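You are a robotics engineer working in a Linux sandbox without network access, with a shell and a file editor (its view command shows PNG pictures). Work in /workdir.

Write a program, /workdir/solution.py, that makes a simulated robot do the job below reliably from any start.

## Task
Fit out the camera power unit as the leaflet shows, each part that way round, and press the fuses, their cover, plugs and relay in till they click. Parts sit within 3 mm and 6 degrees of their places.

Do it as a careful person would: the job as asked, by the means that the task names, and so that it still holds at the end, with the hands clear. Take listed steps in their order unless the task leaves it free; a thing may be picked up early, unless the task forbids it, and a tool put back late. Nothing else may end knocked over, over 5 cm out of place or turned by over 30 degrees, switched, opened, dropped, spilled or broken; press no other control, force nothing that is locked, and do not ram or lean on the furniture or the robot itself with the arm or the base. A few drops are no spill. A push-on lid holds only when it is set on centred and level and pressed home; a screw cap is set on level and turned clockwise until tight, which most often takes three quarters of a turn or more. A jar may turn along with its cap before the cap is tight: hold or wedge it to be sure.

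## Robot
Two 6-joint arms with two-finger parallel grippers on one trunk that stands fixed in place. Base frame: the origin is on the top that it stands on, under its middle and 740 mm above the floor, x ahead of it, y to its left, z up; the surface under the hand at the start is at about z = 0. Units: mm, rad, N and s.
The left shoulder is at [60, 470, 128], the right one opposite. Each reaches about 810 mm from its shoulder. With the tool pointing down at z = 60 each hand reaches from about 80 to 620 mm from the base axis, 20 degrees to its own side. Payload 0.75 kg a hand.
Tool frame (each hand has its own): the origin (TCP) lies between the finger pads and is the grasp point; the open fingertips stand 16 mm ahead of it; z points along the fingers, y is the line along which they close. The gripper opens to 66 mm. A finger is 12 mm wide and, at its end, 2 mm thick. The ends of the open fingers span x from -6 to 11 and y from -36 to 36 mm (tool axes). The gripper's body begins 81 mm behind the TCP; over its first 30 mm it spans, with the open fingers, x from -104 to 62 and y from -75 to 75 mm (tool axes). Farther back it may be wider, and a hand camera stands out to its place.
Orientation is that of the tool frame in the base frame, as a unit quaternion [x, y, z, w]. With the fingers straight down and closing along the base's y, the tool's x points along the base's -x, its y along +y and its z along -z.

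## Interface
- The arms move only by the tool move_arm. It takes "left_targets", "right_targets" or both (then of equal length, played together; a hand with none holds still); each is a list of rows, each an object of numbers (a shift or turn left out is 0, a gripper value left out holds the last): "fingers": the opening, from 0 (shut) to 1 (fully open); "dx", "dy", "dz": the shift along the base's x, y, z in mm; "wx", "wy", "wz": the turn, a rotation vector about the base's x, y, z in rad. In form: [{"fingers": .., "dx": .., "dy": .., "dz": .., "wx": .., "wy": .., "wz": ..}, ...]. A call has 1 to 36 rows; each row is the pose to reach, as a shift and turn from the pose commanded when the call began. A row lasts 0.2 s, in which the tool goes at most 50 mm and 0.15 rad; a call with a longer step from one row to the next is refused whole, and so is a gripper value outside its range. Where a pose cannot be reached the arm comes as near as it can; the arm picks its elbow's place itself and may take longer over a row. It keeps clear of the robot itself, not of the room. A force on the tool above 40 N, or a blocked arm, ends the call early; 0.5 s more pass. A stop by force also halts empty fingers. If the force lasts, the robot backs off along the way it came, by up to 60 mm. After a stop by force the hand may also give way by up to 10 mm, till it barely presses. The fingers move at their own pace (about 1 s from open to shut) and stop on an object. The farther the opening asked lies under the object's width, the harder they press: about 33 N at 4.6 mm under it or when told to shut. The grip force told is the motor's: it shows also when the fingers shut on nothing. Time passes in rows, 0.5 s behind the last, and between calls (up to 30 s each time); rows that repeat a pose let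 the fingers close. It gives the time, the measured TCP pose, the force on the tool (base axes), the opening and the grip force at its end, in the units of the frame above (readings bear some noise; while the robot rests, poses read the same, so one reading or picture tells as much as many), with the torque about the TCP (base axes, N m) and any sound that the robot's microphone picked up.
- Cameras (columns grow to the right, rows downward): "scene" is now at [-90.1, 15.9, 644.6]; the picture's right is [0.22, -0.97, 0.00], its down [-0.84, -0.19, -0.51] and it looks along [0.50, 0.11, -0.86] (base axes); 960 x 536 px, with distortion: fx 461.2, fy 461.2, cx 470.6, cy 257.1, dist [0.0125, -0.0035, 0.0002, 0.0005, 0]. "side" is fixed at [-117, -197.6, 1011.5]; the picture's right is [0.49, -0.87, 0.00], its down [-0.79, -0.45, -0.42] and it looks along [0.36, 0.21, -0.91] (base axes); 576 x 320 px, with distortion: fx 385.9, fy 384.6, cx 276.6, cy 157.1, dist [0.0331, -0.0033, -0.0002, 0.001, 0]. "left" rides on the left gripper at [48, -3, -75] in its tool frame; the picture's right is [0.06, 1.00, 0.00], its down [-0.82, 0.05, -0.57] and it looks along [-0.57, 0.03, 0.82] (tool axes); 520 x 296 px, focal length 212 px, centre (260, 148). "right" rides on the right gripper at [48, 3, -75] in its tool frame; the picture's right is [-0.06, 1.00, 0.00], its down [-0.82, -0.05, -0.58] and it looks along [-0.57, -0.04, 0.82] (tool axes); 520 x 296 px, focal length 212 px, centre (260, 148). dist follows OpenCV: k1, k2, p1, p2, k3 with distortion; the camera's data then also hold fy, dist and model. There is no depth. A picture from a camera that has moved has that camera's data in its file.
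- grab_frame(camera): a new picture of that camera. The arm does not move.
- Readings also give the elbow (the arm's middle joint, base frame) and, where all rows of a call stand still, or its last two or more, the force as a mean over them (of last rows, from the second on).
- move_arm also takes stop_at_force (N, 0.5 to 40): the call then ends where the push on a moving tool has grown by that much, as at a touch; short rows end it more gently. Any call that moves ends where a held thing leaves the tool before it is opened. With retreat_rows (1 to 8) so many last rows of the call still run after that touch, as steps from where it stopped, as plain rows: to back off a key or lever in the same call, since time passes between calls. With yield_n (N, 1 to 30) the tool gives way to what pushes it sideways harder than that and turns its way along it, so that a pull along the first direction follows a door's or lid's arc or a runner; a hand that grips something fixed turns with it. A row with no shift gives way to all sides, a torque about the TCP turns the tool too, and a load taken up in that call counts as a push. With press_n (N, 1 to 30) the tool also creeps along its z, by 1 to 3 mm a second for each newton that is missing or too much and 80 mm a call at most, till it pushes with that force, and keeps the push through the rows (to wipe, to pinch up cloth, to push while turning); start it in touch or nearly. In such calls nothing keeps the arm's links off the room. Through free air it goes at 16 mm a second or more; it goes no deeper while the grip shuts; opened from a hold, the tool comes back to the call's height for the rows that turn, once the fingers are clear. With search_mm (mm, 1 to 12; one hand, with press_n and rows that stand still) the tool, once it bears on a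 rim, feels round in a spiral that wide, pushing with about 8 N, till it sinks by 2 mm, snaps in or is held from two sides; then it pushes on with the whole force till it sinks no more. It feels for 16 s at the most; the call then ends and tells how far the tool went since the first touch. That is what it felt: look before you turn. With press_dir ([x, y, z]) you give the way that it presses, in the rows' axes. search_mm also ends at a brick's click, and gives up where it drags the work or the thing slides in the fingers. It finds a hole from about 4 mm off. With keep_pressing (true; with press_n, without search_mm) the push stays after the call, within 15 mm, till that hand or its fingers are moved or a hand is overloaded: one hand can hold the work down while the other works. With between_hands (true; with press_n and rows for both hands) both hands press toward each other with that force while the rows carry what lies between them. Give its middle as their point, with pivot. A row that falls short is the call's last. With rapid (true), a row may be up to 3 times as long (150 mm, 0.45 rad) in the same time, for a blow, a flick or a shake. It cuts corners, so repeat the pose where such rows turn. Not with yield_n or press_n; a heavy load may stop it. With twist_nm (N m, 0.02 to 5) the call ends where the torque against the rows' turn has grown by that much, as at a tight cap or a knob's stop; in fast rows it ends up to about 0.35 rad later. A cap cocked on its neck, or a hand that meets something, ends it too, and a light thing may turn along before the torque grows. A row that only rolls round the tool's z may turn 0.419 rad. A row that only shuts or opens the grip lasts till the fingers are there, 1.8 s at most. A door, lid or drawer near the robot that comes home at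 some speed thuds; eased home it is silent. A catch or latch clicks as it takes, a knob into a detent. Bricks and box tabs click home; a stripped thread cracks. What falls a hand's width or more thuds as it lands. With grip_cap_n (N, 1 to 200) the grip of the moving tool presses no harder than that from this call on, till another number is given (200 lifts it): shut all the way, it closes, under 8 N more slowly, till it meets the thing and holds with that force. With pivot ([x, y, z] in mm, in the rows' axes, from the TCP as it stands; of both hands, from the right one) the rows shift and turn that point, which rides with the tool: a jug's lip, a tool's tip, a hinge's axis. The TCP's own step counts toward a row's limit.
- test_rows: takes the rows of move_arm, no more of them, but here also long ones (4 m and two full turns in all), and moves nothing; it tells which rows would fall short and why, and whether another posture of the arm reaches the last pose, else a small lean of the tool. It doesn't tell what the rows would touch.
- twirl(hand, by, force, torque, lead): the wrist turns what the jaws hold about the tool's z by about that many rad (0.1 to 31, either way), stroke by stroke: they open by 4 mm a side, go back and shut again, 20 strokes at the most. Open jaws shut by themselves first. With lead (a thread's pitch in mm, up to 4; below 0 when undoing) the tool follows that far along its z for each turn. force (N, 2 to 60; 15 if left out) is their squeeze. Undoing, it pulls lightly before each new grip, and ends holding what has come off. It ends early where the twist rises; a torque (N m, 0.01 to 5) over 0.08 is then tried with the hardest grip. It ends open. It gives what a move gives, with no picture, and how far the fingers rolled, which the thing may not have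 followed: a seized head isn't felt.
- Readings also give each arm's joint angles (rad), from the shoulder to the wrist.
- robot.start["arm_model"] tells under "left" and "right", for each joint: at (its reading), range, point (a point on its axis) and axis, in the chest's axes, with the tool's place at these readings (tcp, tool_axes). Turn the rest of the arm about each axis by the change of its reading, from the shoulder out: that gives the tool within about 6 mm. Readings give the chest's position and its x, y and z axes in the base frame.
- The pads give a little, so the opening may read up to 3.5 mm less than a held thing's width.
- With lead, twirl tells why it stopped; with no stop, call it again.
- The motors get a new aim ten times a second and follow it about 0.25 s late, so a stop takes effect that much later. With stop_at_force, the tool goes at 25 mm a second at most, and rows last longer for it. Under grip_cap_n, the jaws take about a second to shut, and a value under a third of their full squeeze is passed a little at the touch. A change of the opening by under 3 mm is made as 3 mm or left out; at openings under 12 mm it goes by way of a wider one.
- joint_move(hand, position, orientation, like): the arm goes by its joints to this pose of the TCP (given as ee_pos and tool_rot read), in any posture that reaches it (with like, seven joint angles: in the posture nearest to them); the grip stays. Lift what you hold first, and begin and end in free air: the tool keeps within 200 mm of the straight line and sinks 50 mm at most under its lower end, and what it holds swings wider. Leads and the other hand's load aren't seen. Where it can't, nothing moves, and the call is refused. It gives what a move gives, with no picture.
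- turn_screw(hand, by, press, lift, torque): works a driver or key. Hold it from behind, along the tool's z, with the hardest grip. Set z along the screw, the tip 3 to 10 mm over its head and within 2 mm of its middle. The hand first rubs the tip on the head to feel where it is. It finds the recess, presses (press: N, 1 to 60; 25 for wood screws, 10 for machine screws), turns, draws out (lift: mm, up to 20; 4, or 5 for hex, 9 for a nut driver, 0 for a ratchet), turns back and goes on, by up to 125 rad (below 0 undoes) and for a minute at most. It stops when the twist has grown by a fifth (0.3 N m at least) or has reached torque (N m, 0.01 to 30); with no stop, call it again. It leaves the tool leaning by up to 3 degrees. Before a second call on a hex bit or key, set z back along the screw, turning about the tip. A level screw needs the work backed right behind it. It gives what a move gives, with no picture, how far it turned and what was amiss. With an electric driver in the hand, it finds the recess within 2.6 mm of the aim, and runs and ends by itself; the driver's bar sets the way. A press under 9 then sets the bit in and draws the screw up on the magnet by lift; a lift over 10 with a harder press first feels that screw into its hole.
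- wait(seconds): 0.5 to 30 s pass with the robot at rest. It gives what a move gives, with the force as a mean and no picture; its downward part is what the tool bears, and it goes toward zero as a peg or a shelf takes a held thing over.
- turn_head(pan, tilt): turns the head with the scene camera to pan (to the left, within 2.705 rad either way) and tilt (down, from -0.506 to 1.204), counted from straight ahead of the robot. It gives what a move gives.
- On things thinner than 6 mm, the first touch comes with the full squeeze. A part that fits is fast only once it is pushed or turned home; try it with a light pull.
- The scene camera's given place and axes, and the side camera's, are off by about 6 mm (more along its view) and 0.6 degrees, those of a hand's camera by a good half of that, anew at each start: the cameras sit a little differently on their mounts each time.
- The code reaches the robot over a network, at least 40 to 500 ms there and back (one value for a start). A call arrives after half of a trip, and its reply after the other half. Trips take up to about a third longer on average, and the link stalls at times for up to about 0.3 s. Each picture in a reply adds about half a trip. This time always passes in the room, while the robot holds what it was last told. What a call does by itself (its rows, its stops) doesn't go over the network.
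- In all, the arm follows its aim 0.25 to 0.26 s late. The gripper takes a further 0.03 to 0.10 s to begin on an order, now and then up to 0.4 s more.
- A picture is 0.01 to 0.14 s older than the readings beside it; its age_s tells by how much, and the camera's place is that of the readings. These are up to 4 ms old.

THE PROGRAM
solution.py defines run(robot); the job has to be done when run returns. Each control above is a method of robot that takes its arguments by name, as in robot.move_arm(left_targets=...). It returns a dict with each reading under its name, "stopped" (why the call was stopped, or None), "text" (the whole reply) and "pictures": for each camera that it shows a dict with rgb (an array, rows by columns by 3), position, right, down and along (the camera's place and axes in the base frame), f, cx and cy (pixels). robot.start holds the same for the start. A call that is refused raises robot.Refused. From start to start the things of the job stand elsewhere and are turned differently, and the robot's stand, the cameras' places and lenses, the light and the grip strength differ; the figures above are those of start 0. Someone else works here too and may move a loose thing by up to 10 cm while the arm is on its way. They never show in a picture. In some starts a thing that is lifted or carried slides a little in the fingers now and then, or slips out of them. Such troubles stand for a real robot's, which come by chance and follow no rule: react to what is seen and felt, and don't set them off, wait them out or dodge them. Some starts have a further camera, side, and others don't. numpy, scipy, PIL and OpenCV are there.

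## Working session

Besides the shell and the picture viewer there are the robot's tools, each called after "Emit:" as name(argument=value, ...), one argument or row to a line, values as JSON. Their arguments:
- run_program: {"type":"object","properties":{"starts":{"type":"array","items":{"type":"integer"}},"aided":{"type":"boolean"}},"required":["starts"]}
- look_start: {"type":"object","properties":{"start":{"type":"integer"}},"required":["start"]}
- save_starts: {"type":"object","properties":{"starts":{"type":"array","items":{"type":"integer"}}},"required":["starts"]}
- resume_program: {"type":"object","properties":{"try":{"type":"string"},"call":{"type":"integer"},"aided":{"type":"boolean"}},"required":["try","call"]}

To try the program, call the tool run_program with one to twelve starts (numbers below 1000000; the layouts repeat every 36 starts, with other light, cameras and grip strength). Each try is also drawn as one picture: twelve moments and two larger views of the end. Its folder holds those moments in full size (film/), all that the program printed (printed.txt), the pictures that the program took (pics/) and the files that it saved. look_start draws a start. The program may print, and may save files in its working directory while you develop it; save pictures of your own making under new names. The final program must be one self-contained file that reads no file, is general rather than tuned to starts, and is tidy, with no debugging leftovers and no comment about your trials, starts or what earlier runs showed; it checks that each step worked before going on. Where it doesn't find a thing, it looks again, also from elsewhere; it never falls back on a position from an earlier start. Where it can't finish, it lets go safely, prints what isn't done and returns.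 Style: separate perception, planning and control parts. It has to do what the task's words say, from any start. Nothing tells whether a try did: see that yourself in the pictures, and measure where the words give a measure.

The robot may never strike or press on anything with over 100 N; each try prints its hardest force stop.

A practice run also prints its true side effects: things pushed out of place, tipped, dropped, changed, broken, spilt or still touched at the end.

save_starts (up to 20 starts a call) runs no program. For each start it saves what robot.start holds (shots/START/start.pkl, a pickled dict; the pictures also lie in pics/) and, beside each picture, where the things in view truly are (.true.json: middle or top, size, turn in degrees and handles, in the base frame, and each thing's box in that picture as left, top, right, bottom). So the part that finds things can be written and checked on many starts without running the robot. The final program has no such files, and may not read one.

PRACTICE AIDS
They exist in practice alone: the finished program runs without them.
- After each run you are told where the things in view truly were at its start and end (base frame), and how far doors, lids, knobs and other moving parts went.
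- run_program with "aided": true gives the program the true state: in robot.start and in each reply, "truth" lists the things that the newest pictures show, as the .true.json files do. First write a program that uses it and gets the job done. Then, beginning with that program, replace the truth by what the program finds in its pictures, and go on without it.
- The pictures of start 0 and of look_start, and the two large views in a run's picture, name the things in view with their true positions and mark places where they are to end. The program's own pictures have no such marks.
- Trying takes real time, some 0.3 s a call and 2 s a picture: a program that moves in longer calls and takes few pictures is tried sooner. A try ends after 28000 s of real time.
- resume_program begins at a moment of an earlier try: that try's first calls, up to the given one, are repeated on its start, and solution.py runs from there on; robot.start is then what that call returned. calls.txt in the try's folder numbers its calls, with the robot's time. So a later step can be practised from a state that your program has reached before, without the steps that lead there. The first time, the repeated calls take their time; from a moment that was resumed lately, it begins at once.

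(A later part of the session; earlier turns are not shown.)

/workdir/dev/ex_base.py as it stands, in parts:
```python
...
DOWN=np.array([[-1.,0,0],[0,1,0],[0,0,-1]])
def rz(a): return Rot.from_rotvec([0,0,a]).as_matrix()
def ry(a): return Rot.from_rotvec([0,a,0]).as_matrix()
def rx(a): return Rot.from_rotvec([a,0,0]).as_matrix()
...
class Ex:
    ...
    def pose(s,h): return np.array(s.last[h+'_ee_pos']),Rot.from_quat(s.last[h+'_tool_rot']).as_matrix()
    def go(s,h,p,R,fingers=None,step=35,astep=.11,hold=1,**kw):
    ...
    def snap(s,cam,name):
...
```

View /workdir/view/a.png

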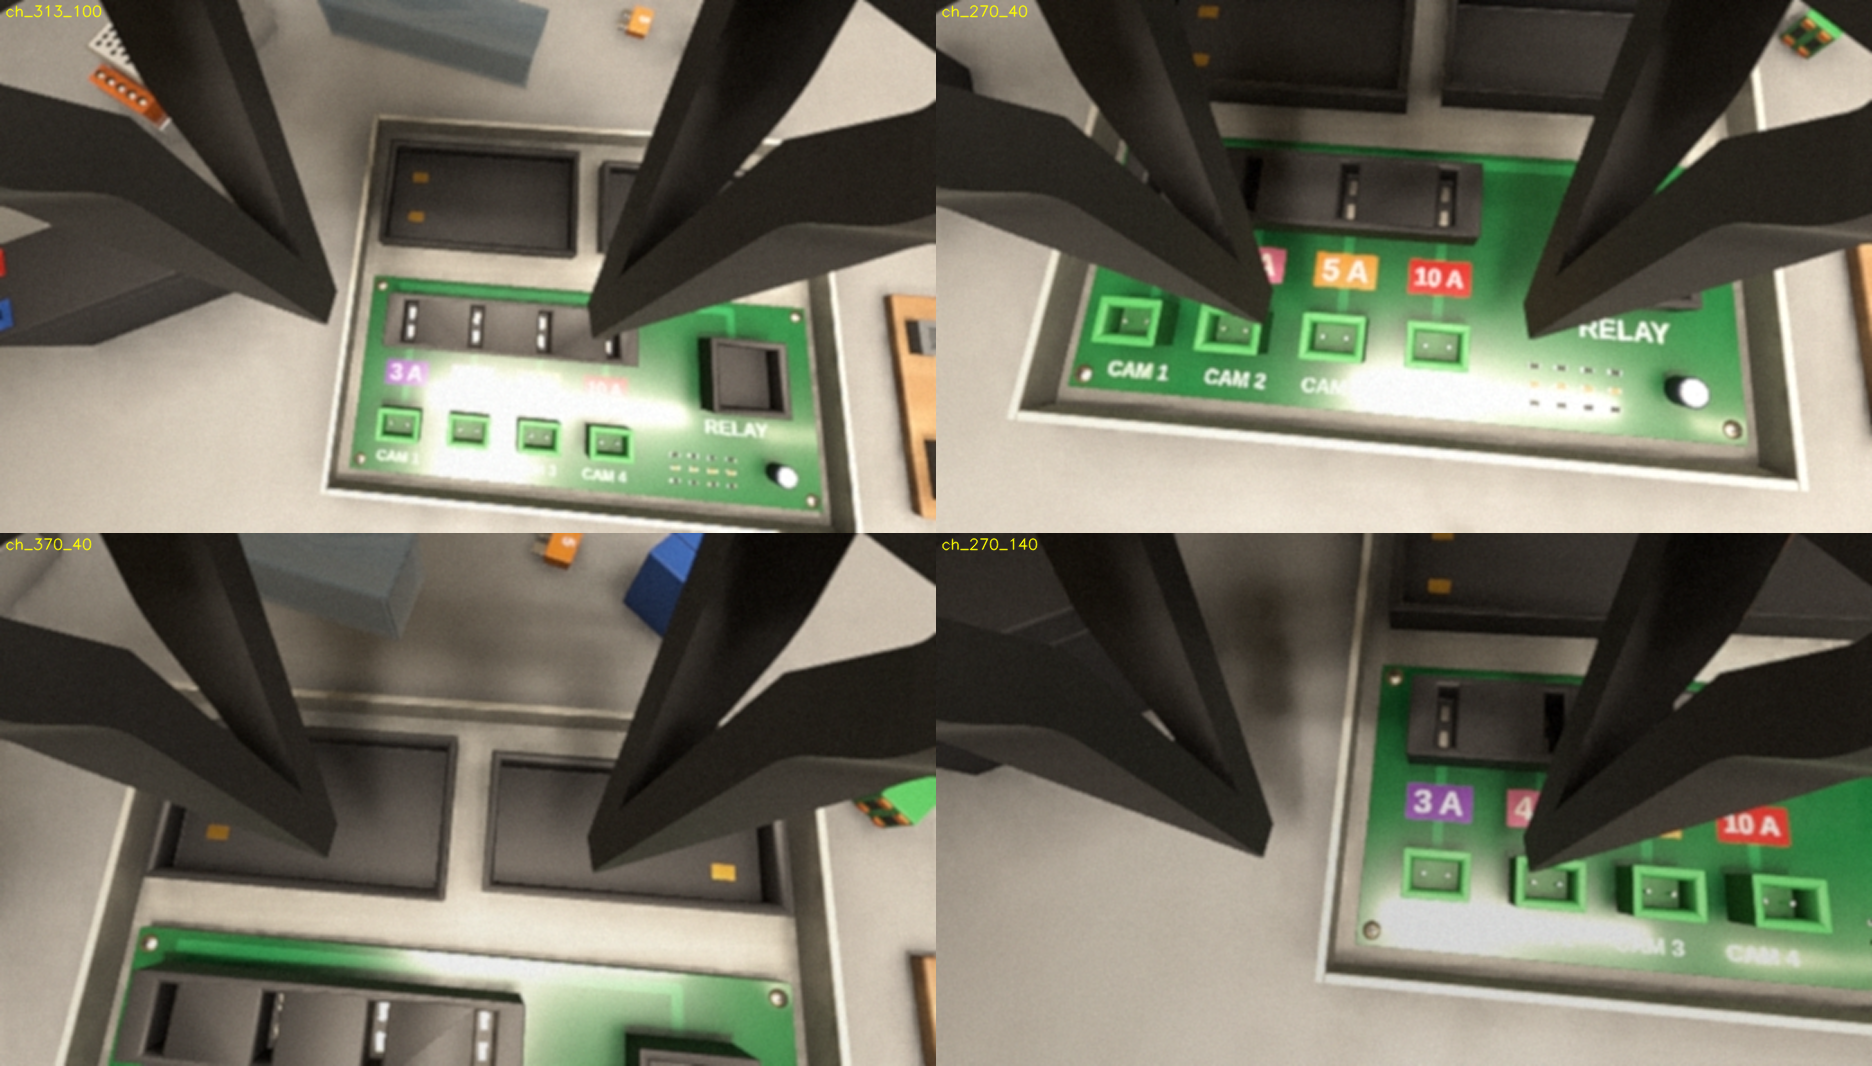

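```bash
cd /workdir; cat > dev/kin0.py <<'E'
import numpy as np
from scipy.spatial.transform import Rotation as Rot
def _rx(a):
    c,s=np.cos(a),np.sin(a); return np.array([[1,0,0],[0,c,-s],[0,s,c]])
def _ry(a):
    c,s=np.cos(a),np.sin(a); return np.array([[c,0,s],[0,1,0],[-s,0,c]])
def _rz(a):
    c,s=np.cos(a),np.sin(a); return np.array([[c,-s,0],[s,c,0],[0,0,1]])
SH={'left':np.array([60,470,127.9]),'right':np.array([60,-470,127.9])}
SG={'left':-1,'right':1}
TOOL=np.array([[0,0,1.],[0,1,0],[-1,0,0]])
LIM=np.array([[-3.054,3.054],[-1.815,1.2217],[0.035,3.106],[-3.054,3.054],[-1.8326,2.199],[-3.054,3.054]])
def q6(r,h):
    q=r[h+'_joint angles']; return np.array([q[0],q[1],q[3],q[4],q[5],q[6]])
def fk(h,q,full=False):
    g=SG[h]; p0=SH[h]
    R0=_rz(g*q[0]); R1=R0@_ry(q[1]); p2=p0+R1@[59.55,0,300]
    R2=R1@_ry(q[2]-np.pi/2); p3=p2+R2@[300,0,0]
    R3=R2@_rx(g*q[3]); R4=R3@_ry(q[4]); R5=R4@_rx(g*q[5]); p=p3+R4@[199.74,0,0]
    R=R5@TOOL
    if not full: return p,R
    ax=[g*R0[:,2],R0[:,1],R1[:,1],g*R2[:,0],R3[:,1],g*R4[:,0]]; pt=[p0,p0,p2,p3,p3,p3]
    J=np.array([np.r_[np.cross(a,p-o),a] for a,o in zip(ax,pt)]).T
    return p,R,J
def ik(h,p,R):
    g=SG[h]; w=p-199.74*R[:,2]-SH[h]
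    a=np.arctan2(w[1],w[0]); r=np.hypot(w[0],w[1]); d=np.hypot(r,w[2]); L=np.hypot(59.55,300); off=np.arctan2(59.55,300)
    c=(L*L+d*d-9e4)/(2*L*d); c2=(L*L+9e4-d*d)/(600*L)
    if abs(c)>1 or abs(c2)>1: return None
    q1=np.pi/2-np.arctan2(w[2],r)-np.arccos(c)-off; q2=np.pi-np.arccos(c2)+off
    M=(_rz(a)@_ry(q1+q2-np.pi/2)).T@R@TOOL.T
    q4=np.arccos(np.clip(M[0,0],-1,1)); q3=np.arctan2(M[1,0],-M[2,0]); q5=np.arctan2(M[0,1],M[0,2])
    return np.array([g*a,q1,q2,g*q3,q4,g*q5])
def ok(h,p,R,m=0.08):
    q=ik(h,np.array(p,float),R)
    return q is not None and np.all(q>LIM[:,0]+m) and np.all(q<LIM[:,1]-m) and q[2]>0.45 and q[4]>0.25
E
python3 - <<'E'
import sys,pickle,glob; sys.path.insert(0,'/workdir/dev')
from kin0 import *
np.set_printoptions(precision=3,suppress=True,linewidth=200)
for f in sorted(glob.glob('/workdir/runs/004_start10/*.pkl'))[:9]:
    d=pickle.load(open(f,'rb')); r=d['read']
    for h in('left','right')[:1+('leaf_150_100' in f)]:
        q=q6(r,h); p,R=fk(h,q); Rm=Rot.from_quat(r[h+'_tool_rot']).as_matrix()
        print(p-r[h+'_ee_pos'],Rot.from_matrix(R@Rm.T).as_rotvec(),ik(h,p,R)-q)
    c=d['pic']; p,R=fk('left',q6(r,'left'))
    print('   cam',R.T@(np.array(c['position'])-p),R.T@c['right'],R.T@c['along'],c['f'],c['age_s'])
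print([k for k in d if k not in('read',)], d['text'])
for s in range(6):
    r=pickle.load(open(f'/workdir/shots/{s}/start.pkl','rb'))
    for h in('left','right'):
        c=r['pictures'][h]; p,R=fk(h,q6(r,h)); print(s,h,R.T@(np.array(c['position'])-p),R.T@c['right'],R.T@c['along'],c['f'],c['cx'],c['cy'])
    c=r['pictures']['scene']; print(c['f'],c['cx'],c['cy'],c['dist'])
E
```

```text
[-0.231  0.205 -0.093] [-0.001  0.003 -0.   ] [-0.  0.  0. -0. -0. -0.]
   cam [ 47.662  -2.519 -74.75 ] [0.061 0.998 0.002] [-0.575  0.033  0.818] 211.6 0.104
[-0.656 -0.432 -0.176] [-0.002  0.001 -0.003] [ 0.  0. -0.  0.  0.  0.]
   cam [ 47.252  -3.093 -75.346] [0.061 0.998 0.001] [-0.575  0.035  0.818] 211.6 0.105
[-0.488 -0.148  0.17 ] [-0.001  0.002 -0.002] [ 0. -0. -0.  0.  0.  0.]
   cam [ 47.037  -2.463 -75.396] [0.062 0.998 0.001] [-0.573  0.034  0.819] 211.6 0.121
[-0.212 -0.024 -0.414] [ 0.001  0.002 -0.003] [-0. -0.  0. -0. -0. -0.]
   cam [ 47.817  -2.557 -75.728] [0.061 0.998 0.003] [-0.575  0.033  0.818] 211.6 0.123
[ 0.317  0.367 -0.077] [-0.     0.001  0.   ] [ 0.  0. -0.  0.  0.  0.]
   cam [ 48.431  -3.235 -74.672] [0.058 0.998 0.   ] [-0.574  0.033  0.818] 211.6 0.104
[-0.213 -0.016 -0.783] [ 0. -0. -0.] [ 0.  0.  0. -0.  0.  0.]
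   cam [ 47.251  -2.653 -75.306] [0.061 0.998 0.002] [-0.574  0.034  0.818] 211.6 0.123
[-0.234 -0.218 -0.072] [ 0.001 -0.    -0.001] [ 0. -0.  0. -0.  0.  0.]
[ 0.021  0.125 -0.08 ] [-0.     0.     0.003] [ 0. -0.  0. -0.  0. -0.]
   cam [ 47.584  -2.337 -74.714] [0.062 0.998 0.001] [-0.573  0.034  0.819] 211.6 0.121
[ 0.154 -0.215  0.258] [ 0.001  0.001 -0.   ] [ 0. -0.  0.  0.  0. -0.]
   cam [ 47.519  -2.524 -74.651] [0.062 0.998 0.001] [-0.573  0.035  0.819] 211.6 0.132
[-0.579 -0.153 -0.477] [ 0.001  0.    -0.   ] [ 0.  0. -0.  0.  0. -0.]
   cam [ 47.621  -2.414 -74.372] [0.06  0.998 0.   ] [-0.574  0.034  0.818] 211.6 0.114
['stopped', 'text', 'taken', 'truth', 'pic'] taken
0 left [ 47.475  -2.917 -75.187] [ 0.061  0.998 -0.   ] [-0.576  0.035  0.817] 211.6 260.0 148.0
0 right [ 47.395   2.946 -74.08 ] [-0.062  0.998  0.   ] [-0.574 -0.036  0.818] 211.6 260.0 148.0
461.2 470.6 257.1 [ 0.013 -0.004  0.     0.001  0.   ]
1 left [ 48.935  -3.379 -75.159] [0.062 0.998 0.001] [-0.575  0.035  0.818] 211.6 260.0 148.0
1 right [ 47.262   2.315 -74.439] [-0.06   0.998  0.   ] [-0.576 -0.035  0.817] 211.6 260.0 148.0
336.9 470.6 257.1 [ 0.013 -0.004  0.     0.001  0.   ]
2 left [ 47.435  -2.515 -75.159] [ 0.061  0.998 -0.   ] [-0.575  0.035  0.818] 211.6 260.0 148.0
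2 right [ 48.24    2.926 -74.059] [-0.06   0.998  0.001] [-0.574 -0.035  0.818] 211.6 260.0 148.0
354.1 470.6 257.1 [ 0.013 -0.004  0.     0.001  0.   ]
3 left [ 47.978  -2.912 -75.106] [0.062 0.998 0.001] [-0.576  0.035  0.817] 211.6 260.0 148.0
3 right [ 45.584   2.637 -70.866] [-0.057  0.998  0.001] [-0.575 -0.034  0.817] 211.6 260.0 148.0
388.7 470.6 257.1 [ 0.013 -0.004  0.     0.001  0.   ]
4 left [ 48.438  -2.937 -74.737] [ 0.058  0.998 -0.001] [-0.573  0.034  0.819] 211.6 260.0 148.0
4 right [ 47.613   2.595 -74.887] [-0.064  0.998  0.   ] [-0.573 -0.037  0.819] 211.6 260.0 148.0
465.0 470.6 257.1 [ 0.013 -0.004  0.     0.001  0.   ]
5 left [ 48.08   -2.648 -75.046] [0.061 0.998 0.001] [-0.574  0.035  0.818] 211.6 260.0 148.0
5 right [ 48.344   2.722 -74.534] [-0.061  0.998 -0.001] [-0.576 -0.034  0.817] 211.6 260.0 148.0
431.8 470.6 257.1 [ 0.013 -0.004  0.     0.001  0.   ]
```

```bash
cd /workdir; cat > dev/ex_view.py <<'E'
def cam_mount(h):
    g=1 if h=='left' else -1
    z=np.array([-0.5745,0.0345*g,0.8178]); z/=np.linalg.norm(z); x=np.array([0.061*g,0.998,0.0]); x-=z*(x@z); x/=np.linalg.norm(x)
    return np.array([47.7,-2.75*g,-75.0]),np.c_[x,np.cross(z,x),z]
def view(h,target,R,dist,pix=(260,90)):
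    c,C=cam_mount(h); v=np.array([(pix[0]-260)/211.6,(pix[1]-148)/211.6,1]); v/=np.linalg.norm(v)
    return np.array(target,float)-R@(c+dist*(C@v))
HULL=np.array([[x,y,16] for x in(-6,11) for y in(-36,36)]+[[x,y,-81] for x in(-20,20) for y in(-75,75)]+[[-104,y,-92] for y in(-25,25)]+[[62,y,-66] for y in(-15,15)],float)
def low(p,R): return (p+HULL@R.T)[:,2].min()
E
cat > dev/ex2.py <<'E'
def run(robot):
    e=Ex(robot); log=[]
    e.go('right',[300,-300,250],DOWN)
    n=np.array([-np.cos(20*D),0,np.sin(20*D)])
    for row,s in enumerate((211,128,45)):
        for col in ((0,1,2) if row!=1 else (2,1,0)):
            y=100+137-137*col; t=np.array([540+s*np.sin(20*D),y,s*np.cos(20*D)])
            best=None
            for yaw in (0,-10,-20,-30):
              for tilt in (60,55,50,45,40,35):
                R=rz(yaw*D)@ry(-tilt*D)@DOWN
                for dist in (112,120,130,140,150):
                    p=view('left',t,R,dist,(260,85)); H=p+HULL@R.T
                    if ok('left',p,R) and low(p,R)>(48 if col<2 else 42) and ((H-t)@n).min()>12:
                        c=dist-yaw*.5-tilt*.5
                        if best is None or c<best[0]: best=(c,p,R,yaw,tilt,dist)
            print(row,col,best and best[3:])
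            if best:
                for k,d in enumerate(([0,0,0],[0,6,0],[0,12,4])):
                    e.go('left',best[1]+d,best[2]); e.snap('left',f'leaf{row}{col}_{k}')
    e.go('left',[313,100,160],DOWN)
    rng=np.random.default_rng(0)
    views=[]
    while len(views)<50:
        t=np.array([rng.uniform(240,380),rng.uniform(10,190),10]); yaw=rng.uniform(-150,60); tilt=rng.uniform(-20,35); side=rng.uniform(-15,15)
        R=rz(yaw*D)@rx(side*D)@ry(tilt*D)@DOWN
        p=view('left',t,R,rng.choice([125,140,170,220]),(260,110))
        if ok('left',p,R,.15) and low(p,R)>42 and (p+HULL@R.T)[:,0].max()<520 and p[1]<230: views.append((yaw,p,R))
    views.sort(key=lambda v:-v[0])
    for i,(yaw,p,R) in enumerate(views):
        e.go('left',p,R); e.snap('left',f'chL{i:02d}'); log.append(('view',e.cmd['left'],{k:v for k,v in e.last.items() if k!='pictures'}))
    R=rz(-50*D)@DOWN; p=view('left',[290,120,10],R,150,(260,110))
    e.go('left',p,R)
    i=0
    for ax in range(3):
        for d in [1]*6+[-1]*14+[1]*8:
            p=p.copy(); p[ax]+=d*1.5
            e.go('left',p,R); log.append(('step',e.cmd['left'],{k:v for k,v in e.last.items() if k!='pictures'}))
            e.snap('left',f'st{i:02d}'); i+=1
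    pickle.dump(log,open('log.pkl','wb'))
E
cat dev/ex_base.py dev/kin0.py dev/ex_view.py dev/ex2.py > solution.py
```

```text
(no output)
```

Emit:
run_program(
  starts=[10],
  aided=true,
)

```text
start 10: the program ran to its end; ended at 395 s after 325 calls; force stops 0; side effects: none; picture: runs/005_start10/film.png
truly, at the start (base frame, mm): supply module middle [451.0, 348.0, 17.0], turned -28.0 degrees; backup battery middle [310.0, 335.0, 26.0], turned 116.0 degrees; purple fuse middle [382.0, -112.0, 3.0], turned 133.0 degrees; pink fuse middle [172.0, 77.0, 3.0], turned -143.0 degrees; orange fuse middle [500.0, 70.0, 3.0], turned 73.0 degrees; red fuse middle [96.0, -127.0, 3.0], turned 5.0 degrees; output plug middle [392.0, -65.0, 6.0], turned -136.0 degrees; output plug middle [109.0, 75.0, 6.0], turned 72.0 degrees; output plug middle [363.0, -237.0, 6.0], turned -9.0 degrees; output plug middle [83.0, -25.0, 6.0], turned 89.0 degrees; blue relay middle [477.0, 17.0, 14.0], turned 135.0 degrees; fuse cover middle [480.0, 197.0, 14.0], turned -104.0 degrees; power unit chassis middle [313.0, 100.0, 11.0], turned -90.0 degrees; fuse stand middle [278.0, -145.0, 8.0], turned -90.0 degrees; leaflet middle [637.0, 100.0, 133.0], turned -90.0 degrees; sensor board middle [296.0, -376.0, 23.0], turned -90.0 degrees
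truly, at the end (base frame, mm): supply module middle [451.0, 348.0, 17.0], turned -28.0 degrees; backup battery middle [310.0, 335.0, 26.0], turned 116.0 degrees; purple fuse middle [382.0, -112.0, 3.0], turned 133.0 degrees; pink fuse middle [172.0, 77.0, 3.0], turned -143.0 degrees; orange fuse middle [500.0, 70.0, 3.0], turned 73.0 degrees; red fuse middle [96.0, -127.0, 3.0], turned 5.0 degrees; output plug middle [392.0, -65.0, 6.0], turned -136.0 degrees; output plug middle [109.0, 75.0, 6.0], turned 72.0 degrees; output plug middle [363.0, -237.0, 6.0], turned -9.0 degrees; output plug middle [83.0, -25.0, 6.0], turned 89.0 degrees; blue relay middle [477.0, 17.0, 14.0], turned 135.0 degrees; fuse cover middle [480.0, 197.0, 14.0], turned -104.0 degrees; power unit chassis middle [313.0, 100.0, 11.0], turned -90.0 degrees; sensor board middle [296.0, -376.0, 23.0], turned -90.0 degrees; sealing ring middle [380.0, -376.0, 18.0], turned -90.0 degrees; ribbed parts board middle [338.0, -420.0, 8.0], turned -90.0 degrees
 [5.1, -9.3, 1.7] gap 66.1 None [] 1.3s clock 358.2
snap st66 0.9s
go left [279.27 131.2   71.  ] err [-1.77  1.8  -3.6 ] [ 0.03  0.62 -0.05] F [5.1, -9.5, 2.6] gap 66.1 None [] 1.3s clock 360.4
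snap st67 0.8s
go left [279.27 131.2   69.5 ] err [-1.97  2.   -2.4 ] [ 0.03  0.62 -0.05] F [4.2, -5.6, 2.9] gap 66.1 None [] 1.3s clock 362.4
snap st68 0.9s
go left [279.27 131.2   68.  ] err [-1.97  2.2  -1.8 ] [ 0.03  0.62 -0.05] F [5.6, -7.5, 3.7] gap 66.1 None [] 1.3s clock 364.5
snap st69 0.9s
go left [279.27 131.2   66.5 ] err [-1.67  2.1  -0.7 ] [-0.06  0.41 -0.05] F [4.8, -7.6, 3.7] gap 66.1 None [] 1.4s clock 366.6
snap st70 0.9s
go left [279.27 131.2   65.  ] err [-1.67  1.7  -0.1 ] [-0.21  0.35 -0.05] F [4.7, -6.4, 4.1] gap 66.1 None [] 1.3s clock 368.7
snap st71 0.8s
go left [279.27 131.2   63.5 ] err [-1.37  1.4   0.9 ] [-0.42  0.19 -0.05] F [3.0, -5.5, 4.6] gap 66.1 None [] 1.5s clock 370.7
snap st72 1.3s
go left [279.27 131.2   62.  ] err [-1.27  1.2   1.7 ] [-0.46  0.09  0.1 ] F [3.2, -4.5, 5.9] gap 66.1 None [] 1.4s clock 372.7
snap st73 1.0s
go left [279.27 131.2   60.5 ] err [-1.47  1.5   2.6 ] [-0.46  0.09  0.05] F [2.7, -3.7, 5.4] gap 66.1 None [] 1.3s clock 374.8
snap st74 1.0s
go left [279.27 131.2   59.  ] err [-1.27  1.2   3.4 ] [-0.57  0.14 -0.05] F [3.2, -4.3, 6.1] gap 66.1 None [] 1.3s clock 376.9
snap st75 0.9s
go left [279.27 131.2   60.5 ] err [-1.57  1.8   1.2 ] [-0.46  0.09 -0.05] F [0.8, -1.2, 1.7] gap 66.1 None [] 1.5s clock 379.1
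snap st76 0.8s
go left [279.27 131.2   62.  ] err [-1.87  2.1  -0.7 ] [-0.42  0.19 -0.05] F [0.4, 0.5, 0.7] gap 66.1 None [] 1.3s clock 381.1
snap st77 1.0s
go left [279.27 131.2   63.5 ] err [-2.57  2.8  -2.4 ] [-0.21  0.35 -0.05] F [-1.0, 1.4, -0.9] gap 66.1 None [] 1.3s clock 383.3
snap st78 0.8s
go left [279.27 131.2   65.  ] err [-2.87  3.3  -3.9 ] [-0.01  0.51 -0.05] F [-3.5, 5.1, -2.6] gap 66.1 None [] 1.3s clock 385.4
snap st79 0.7s
go left [279.27 131.2   66.5 ] err [-3.07  3.8  -4.9 ] [0.03 0.62 0.05] F [-4.6, 7.1, -3.4] gap 66.1 None [] 1.1s clock 387.5
snap st80 0.7s
go left [279.27 131.2   68.  ] err [-3.17  4.1  -6.  ] [ 0.29  0.62 -0.05] F [-3.9, 5.0, -3.8] gap 66.1 None [] 1.1s clock 389.6
snap st81 0.7s
go left [279.27 131.2   69.5 ] err [-3.57  4.6  -7.2 ] [ 0.34  0.73 -0.05] F [-1.3, 3.2, -4.0] gap 66.1 None [] 1.4s clock 391.6
snap st82 1.2s
go left [279.27 131.2   71.  ] err [-3.87  5.   -8.2 ] [ 0.49  0.78 -0.05] F [-4.2, 5.9, -5.1] gap 66.1 None [] 1.1s clock 393.8
snap st83 0.8s
```

```bash
cd /workdir/runs/005_start10; grep -E '^[012] [012] ' printed.txt; python3 ../../dev/mont.py leaf{01,02,10,11,12,20,21,22}_0.png -c 2 -s 3 -r 100 110 420 296
```

```text
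0 0 (0, 60, 120)
0 1 (0, 60, 120)
0 2 (-20, 60, 130)
1 2 (-10, 60, 120)
1 1 (0, 60, 120)
1 0 (0, 60, 120)
2 0 (0, 60, 120)
2 1 (0, 60, 120)
2 2 (0, 60, 120)
```

View /workdir/view/a.png

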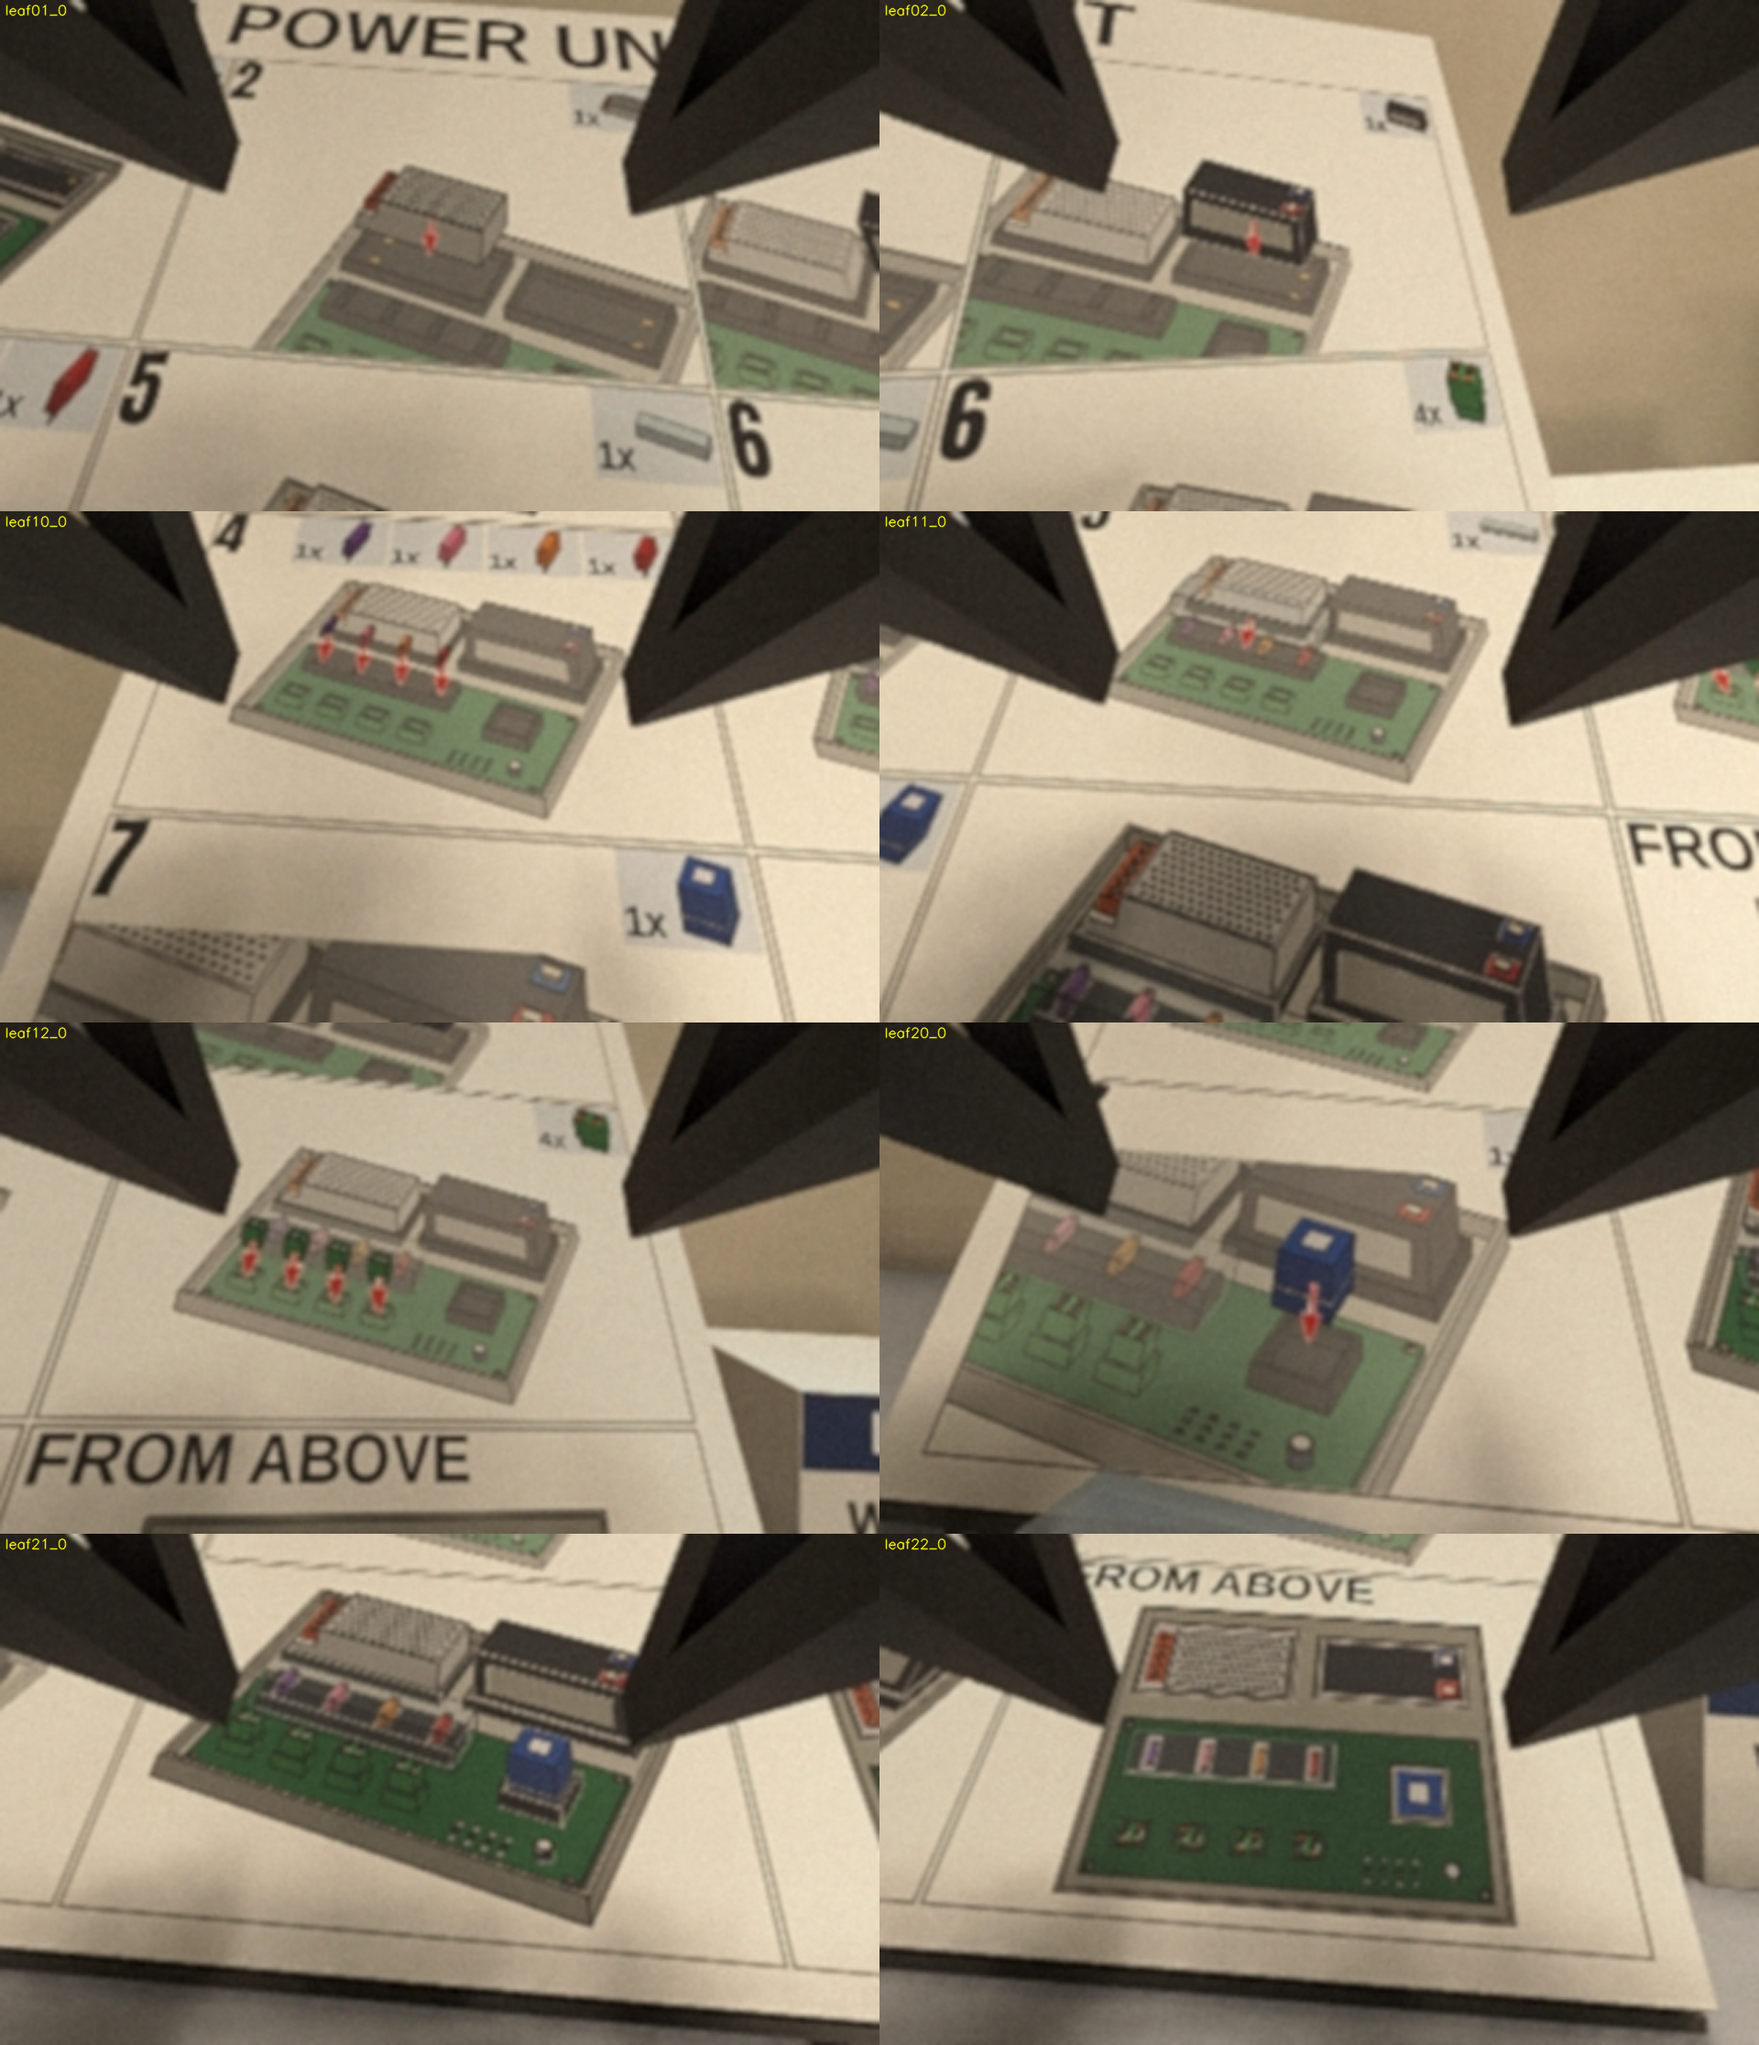

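```bash
cd /workdir; cat >> dev/ex_view.py <<'E'
def rows_for(e,h,poses,fingers=None):
    p0,R0=e.cmd[h]; rows=[]
    for p,R in poses:
        row=dict(zip(('dx','dy','dz','wx','wy','wz'),map(float,np.r_[p-p0,Rot.from_matrix(R@R0.T).as_rotvec()])))
        if fingers is not None: row['fingers']=fingers
        rows.append(row)
    return rows
def play(e,h,poses,fingers=None,**kw):
    while poses:
        k=1
        while k<min(36,len(poses)) and Rot.from_matrix(poses[k][1]@e.cmd[h][1].T).magnitude()<2.6: k+=1
        e.last=e.r.move_arm(**{h+'_targets':rows_for(e,h,poses[:k],fingers)},**kw); e.cmd[h]=poses[k-1]; poses=poses[k:]
        if e.last['stopped']: print('STOP',e.last['stopped'],e.last['text'][:300]); e.cmd[h]=e.pose(h); return False
    return True
def travel(e,h,p,R,zmin=None,fingers=None):
    p=np.array(p,float); p0,R0=e.cmd[h]; q0=ik(h,p0,R0); q1=ik(h,p,R)
    P=[fk(h,q0+(q1-q0)*t) for t in np.linspace(0,1,101)]
    if zmin is not None:
        lift=np.array([max(0,zmin-low(*a)) for a in P])
        P=[(p0+[0,0,lift[0]*t],R0) for t in np.linspace(0,1,10)]+[(a[0]+[0,0,l],a[1]) for a,l in zip(P,lift)]+[(p+[0,0,lift[-1]*t],R) for t in np.linspace(1,0,10)]
    out=[]; a=P[0]
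    for i in range(1,len(P)):
        if np.linalg.norm(P[i][0]-a[0])>42 or Rot.from_matrix(P[i][1]@a[1].T).magnitude()>.13: out.append(P[i-1]); a=P[i-1]
    return play(e,h,out+[P[-1]],fingers)
PARK={'left':([300,400,230],rz(-.3)@DOWN),'right':([300,-400,230],rz(.3)@DOWN)}
def hull_pts(p,R):
    return p+np.r_[HULL,[[0,0,-100],[0,0,-150],[0,0,-200],[-104,0,-130]]]@R.T
E
cat > dev/ex3.py <<'E'
def run(robot):
    e=Ex(robot); log=[]
    T=robot.start['truth']
    if isinstance(T,dict): T=T.get('things',T)
    print(type(T),str(T)[:300])
    for h in PARK: travel(e,h,*PARK[h])
    rng=np.random.default_rng(1)
    todo={'left':[],'right':[]}; cnt={}
    for t in T:
        n=t['name']
        if not any(k in n for k in('fuse','plug','relay','supply','battery')): continue
        c=np.array(t['centre'],float); big=max(t['size'])>50
        cand=[]
        for h in PARK:
          for yaw in range(-180,180,15):
            for tilt in (-25,-10,5,25):
                R=rz(yaw*D)@ry(tilt*D)@DOWN
                for dist in ((170,190) if big else (125,140)):
                    p=view(h,c,R,dist,(260,110)); H=hull_pts(p,R)
                    if low(p,R)>(62 if big else 28) and H[:,0].max()<530 and np.hypot(H[:,0],H[:,1]).min()>110 and H[:,1].max()<560 and low(p,R)>(62 if (H[:8,1].max()>230) else 0) and ok(h,p,R,.15):
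                        v=R@cam_mount(h)[1][:,2]; cand.append((h,p,R,v)); break
        if not cand: continue
        sel=[cand[0]]
        for k in range(3 if 'fuse' in n or 'plug' in n else 6):
            sel.append(max(cand,key=lambda a:min(np.linalg.norm(a[3]-b[3]) for b in sel)))
        if 'relay' in n or 'plug' in n or 'fuse' in n and not big:
          cnt[n]=cnt.get(n,0)+1
          if cnt[n]>2: continue
        nm=n.replace(' ','_')+str(cnt.get(n,0))
        for k,(h,p,R,v) in enumerate(sorted(sel,key=lambda a:ik(a[0],a[1],a[2])[5])): todo[h].append((f'{nm}_{k}',p,R))
    for h in PARK:
        for nm,p,R in todo[h]:
            far=np.linalg.norm(p-e.cmd[h][0])>110
            travel(e,h,p,R,zmin=90 if far else None); e.snap(h,nm)
        travel(e,h,*PARK[h],zmin=90)
E
cat dev/ex_base.py dev/kin0.py dev/ex_view.py dev/ex3.py > solution.py
```

```text
(no output)
```

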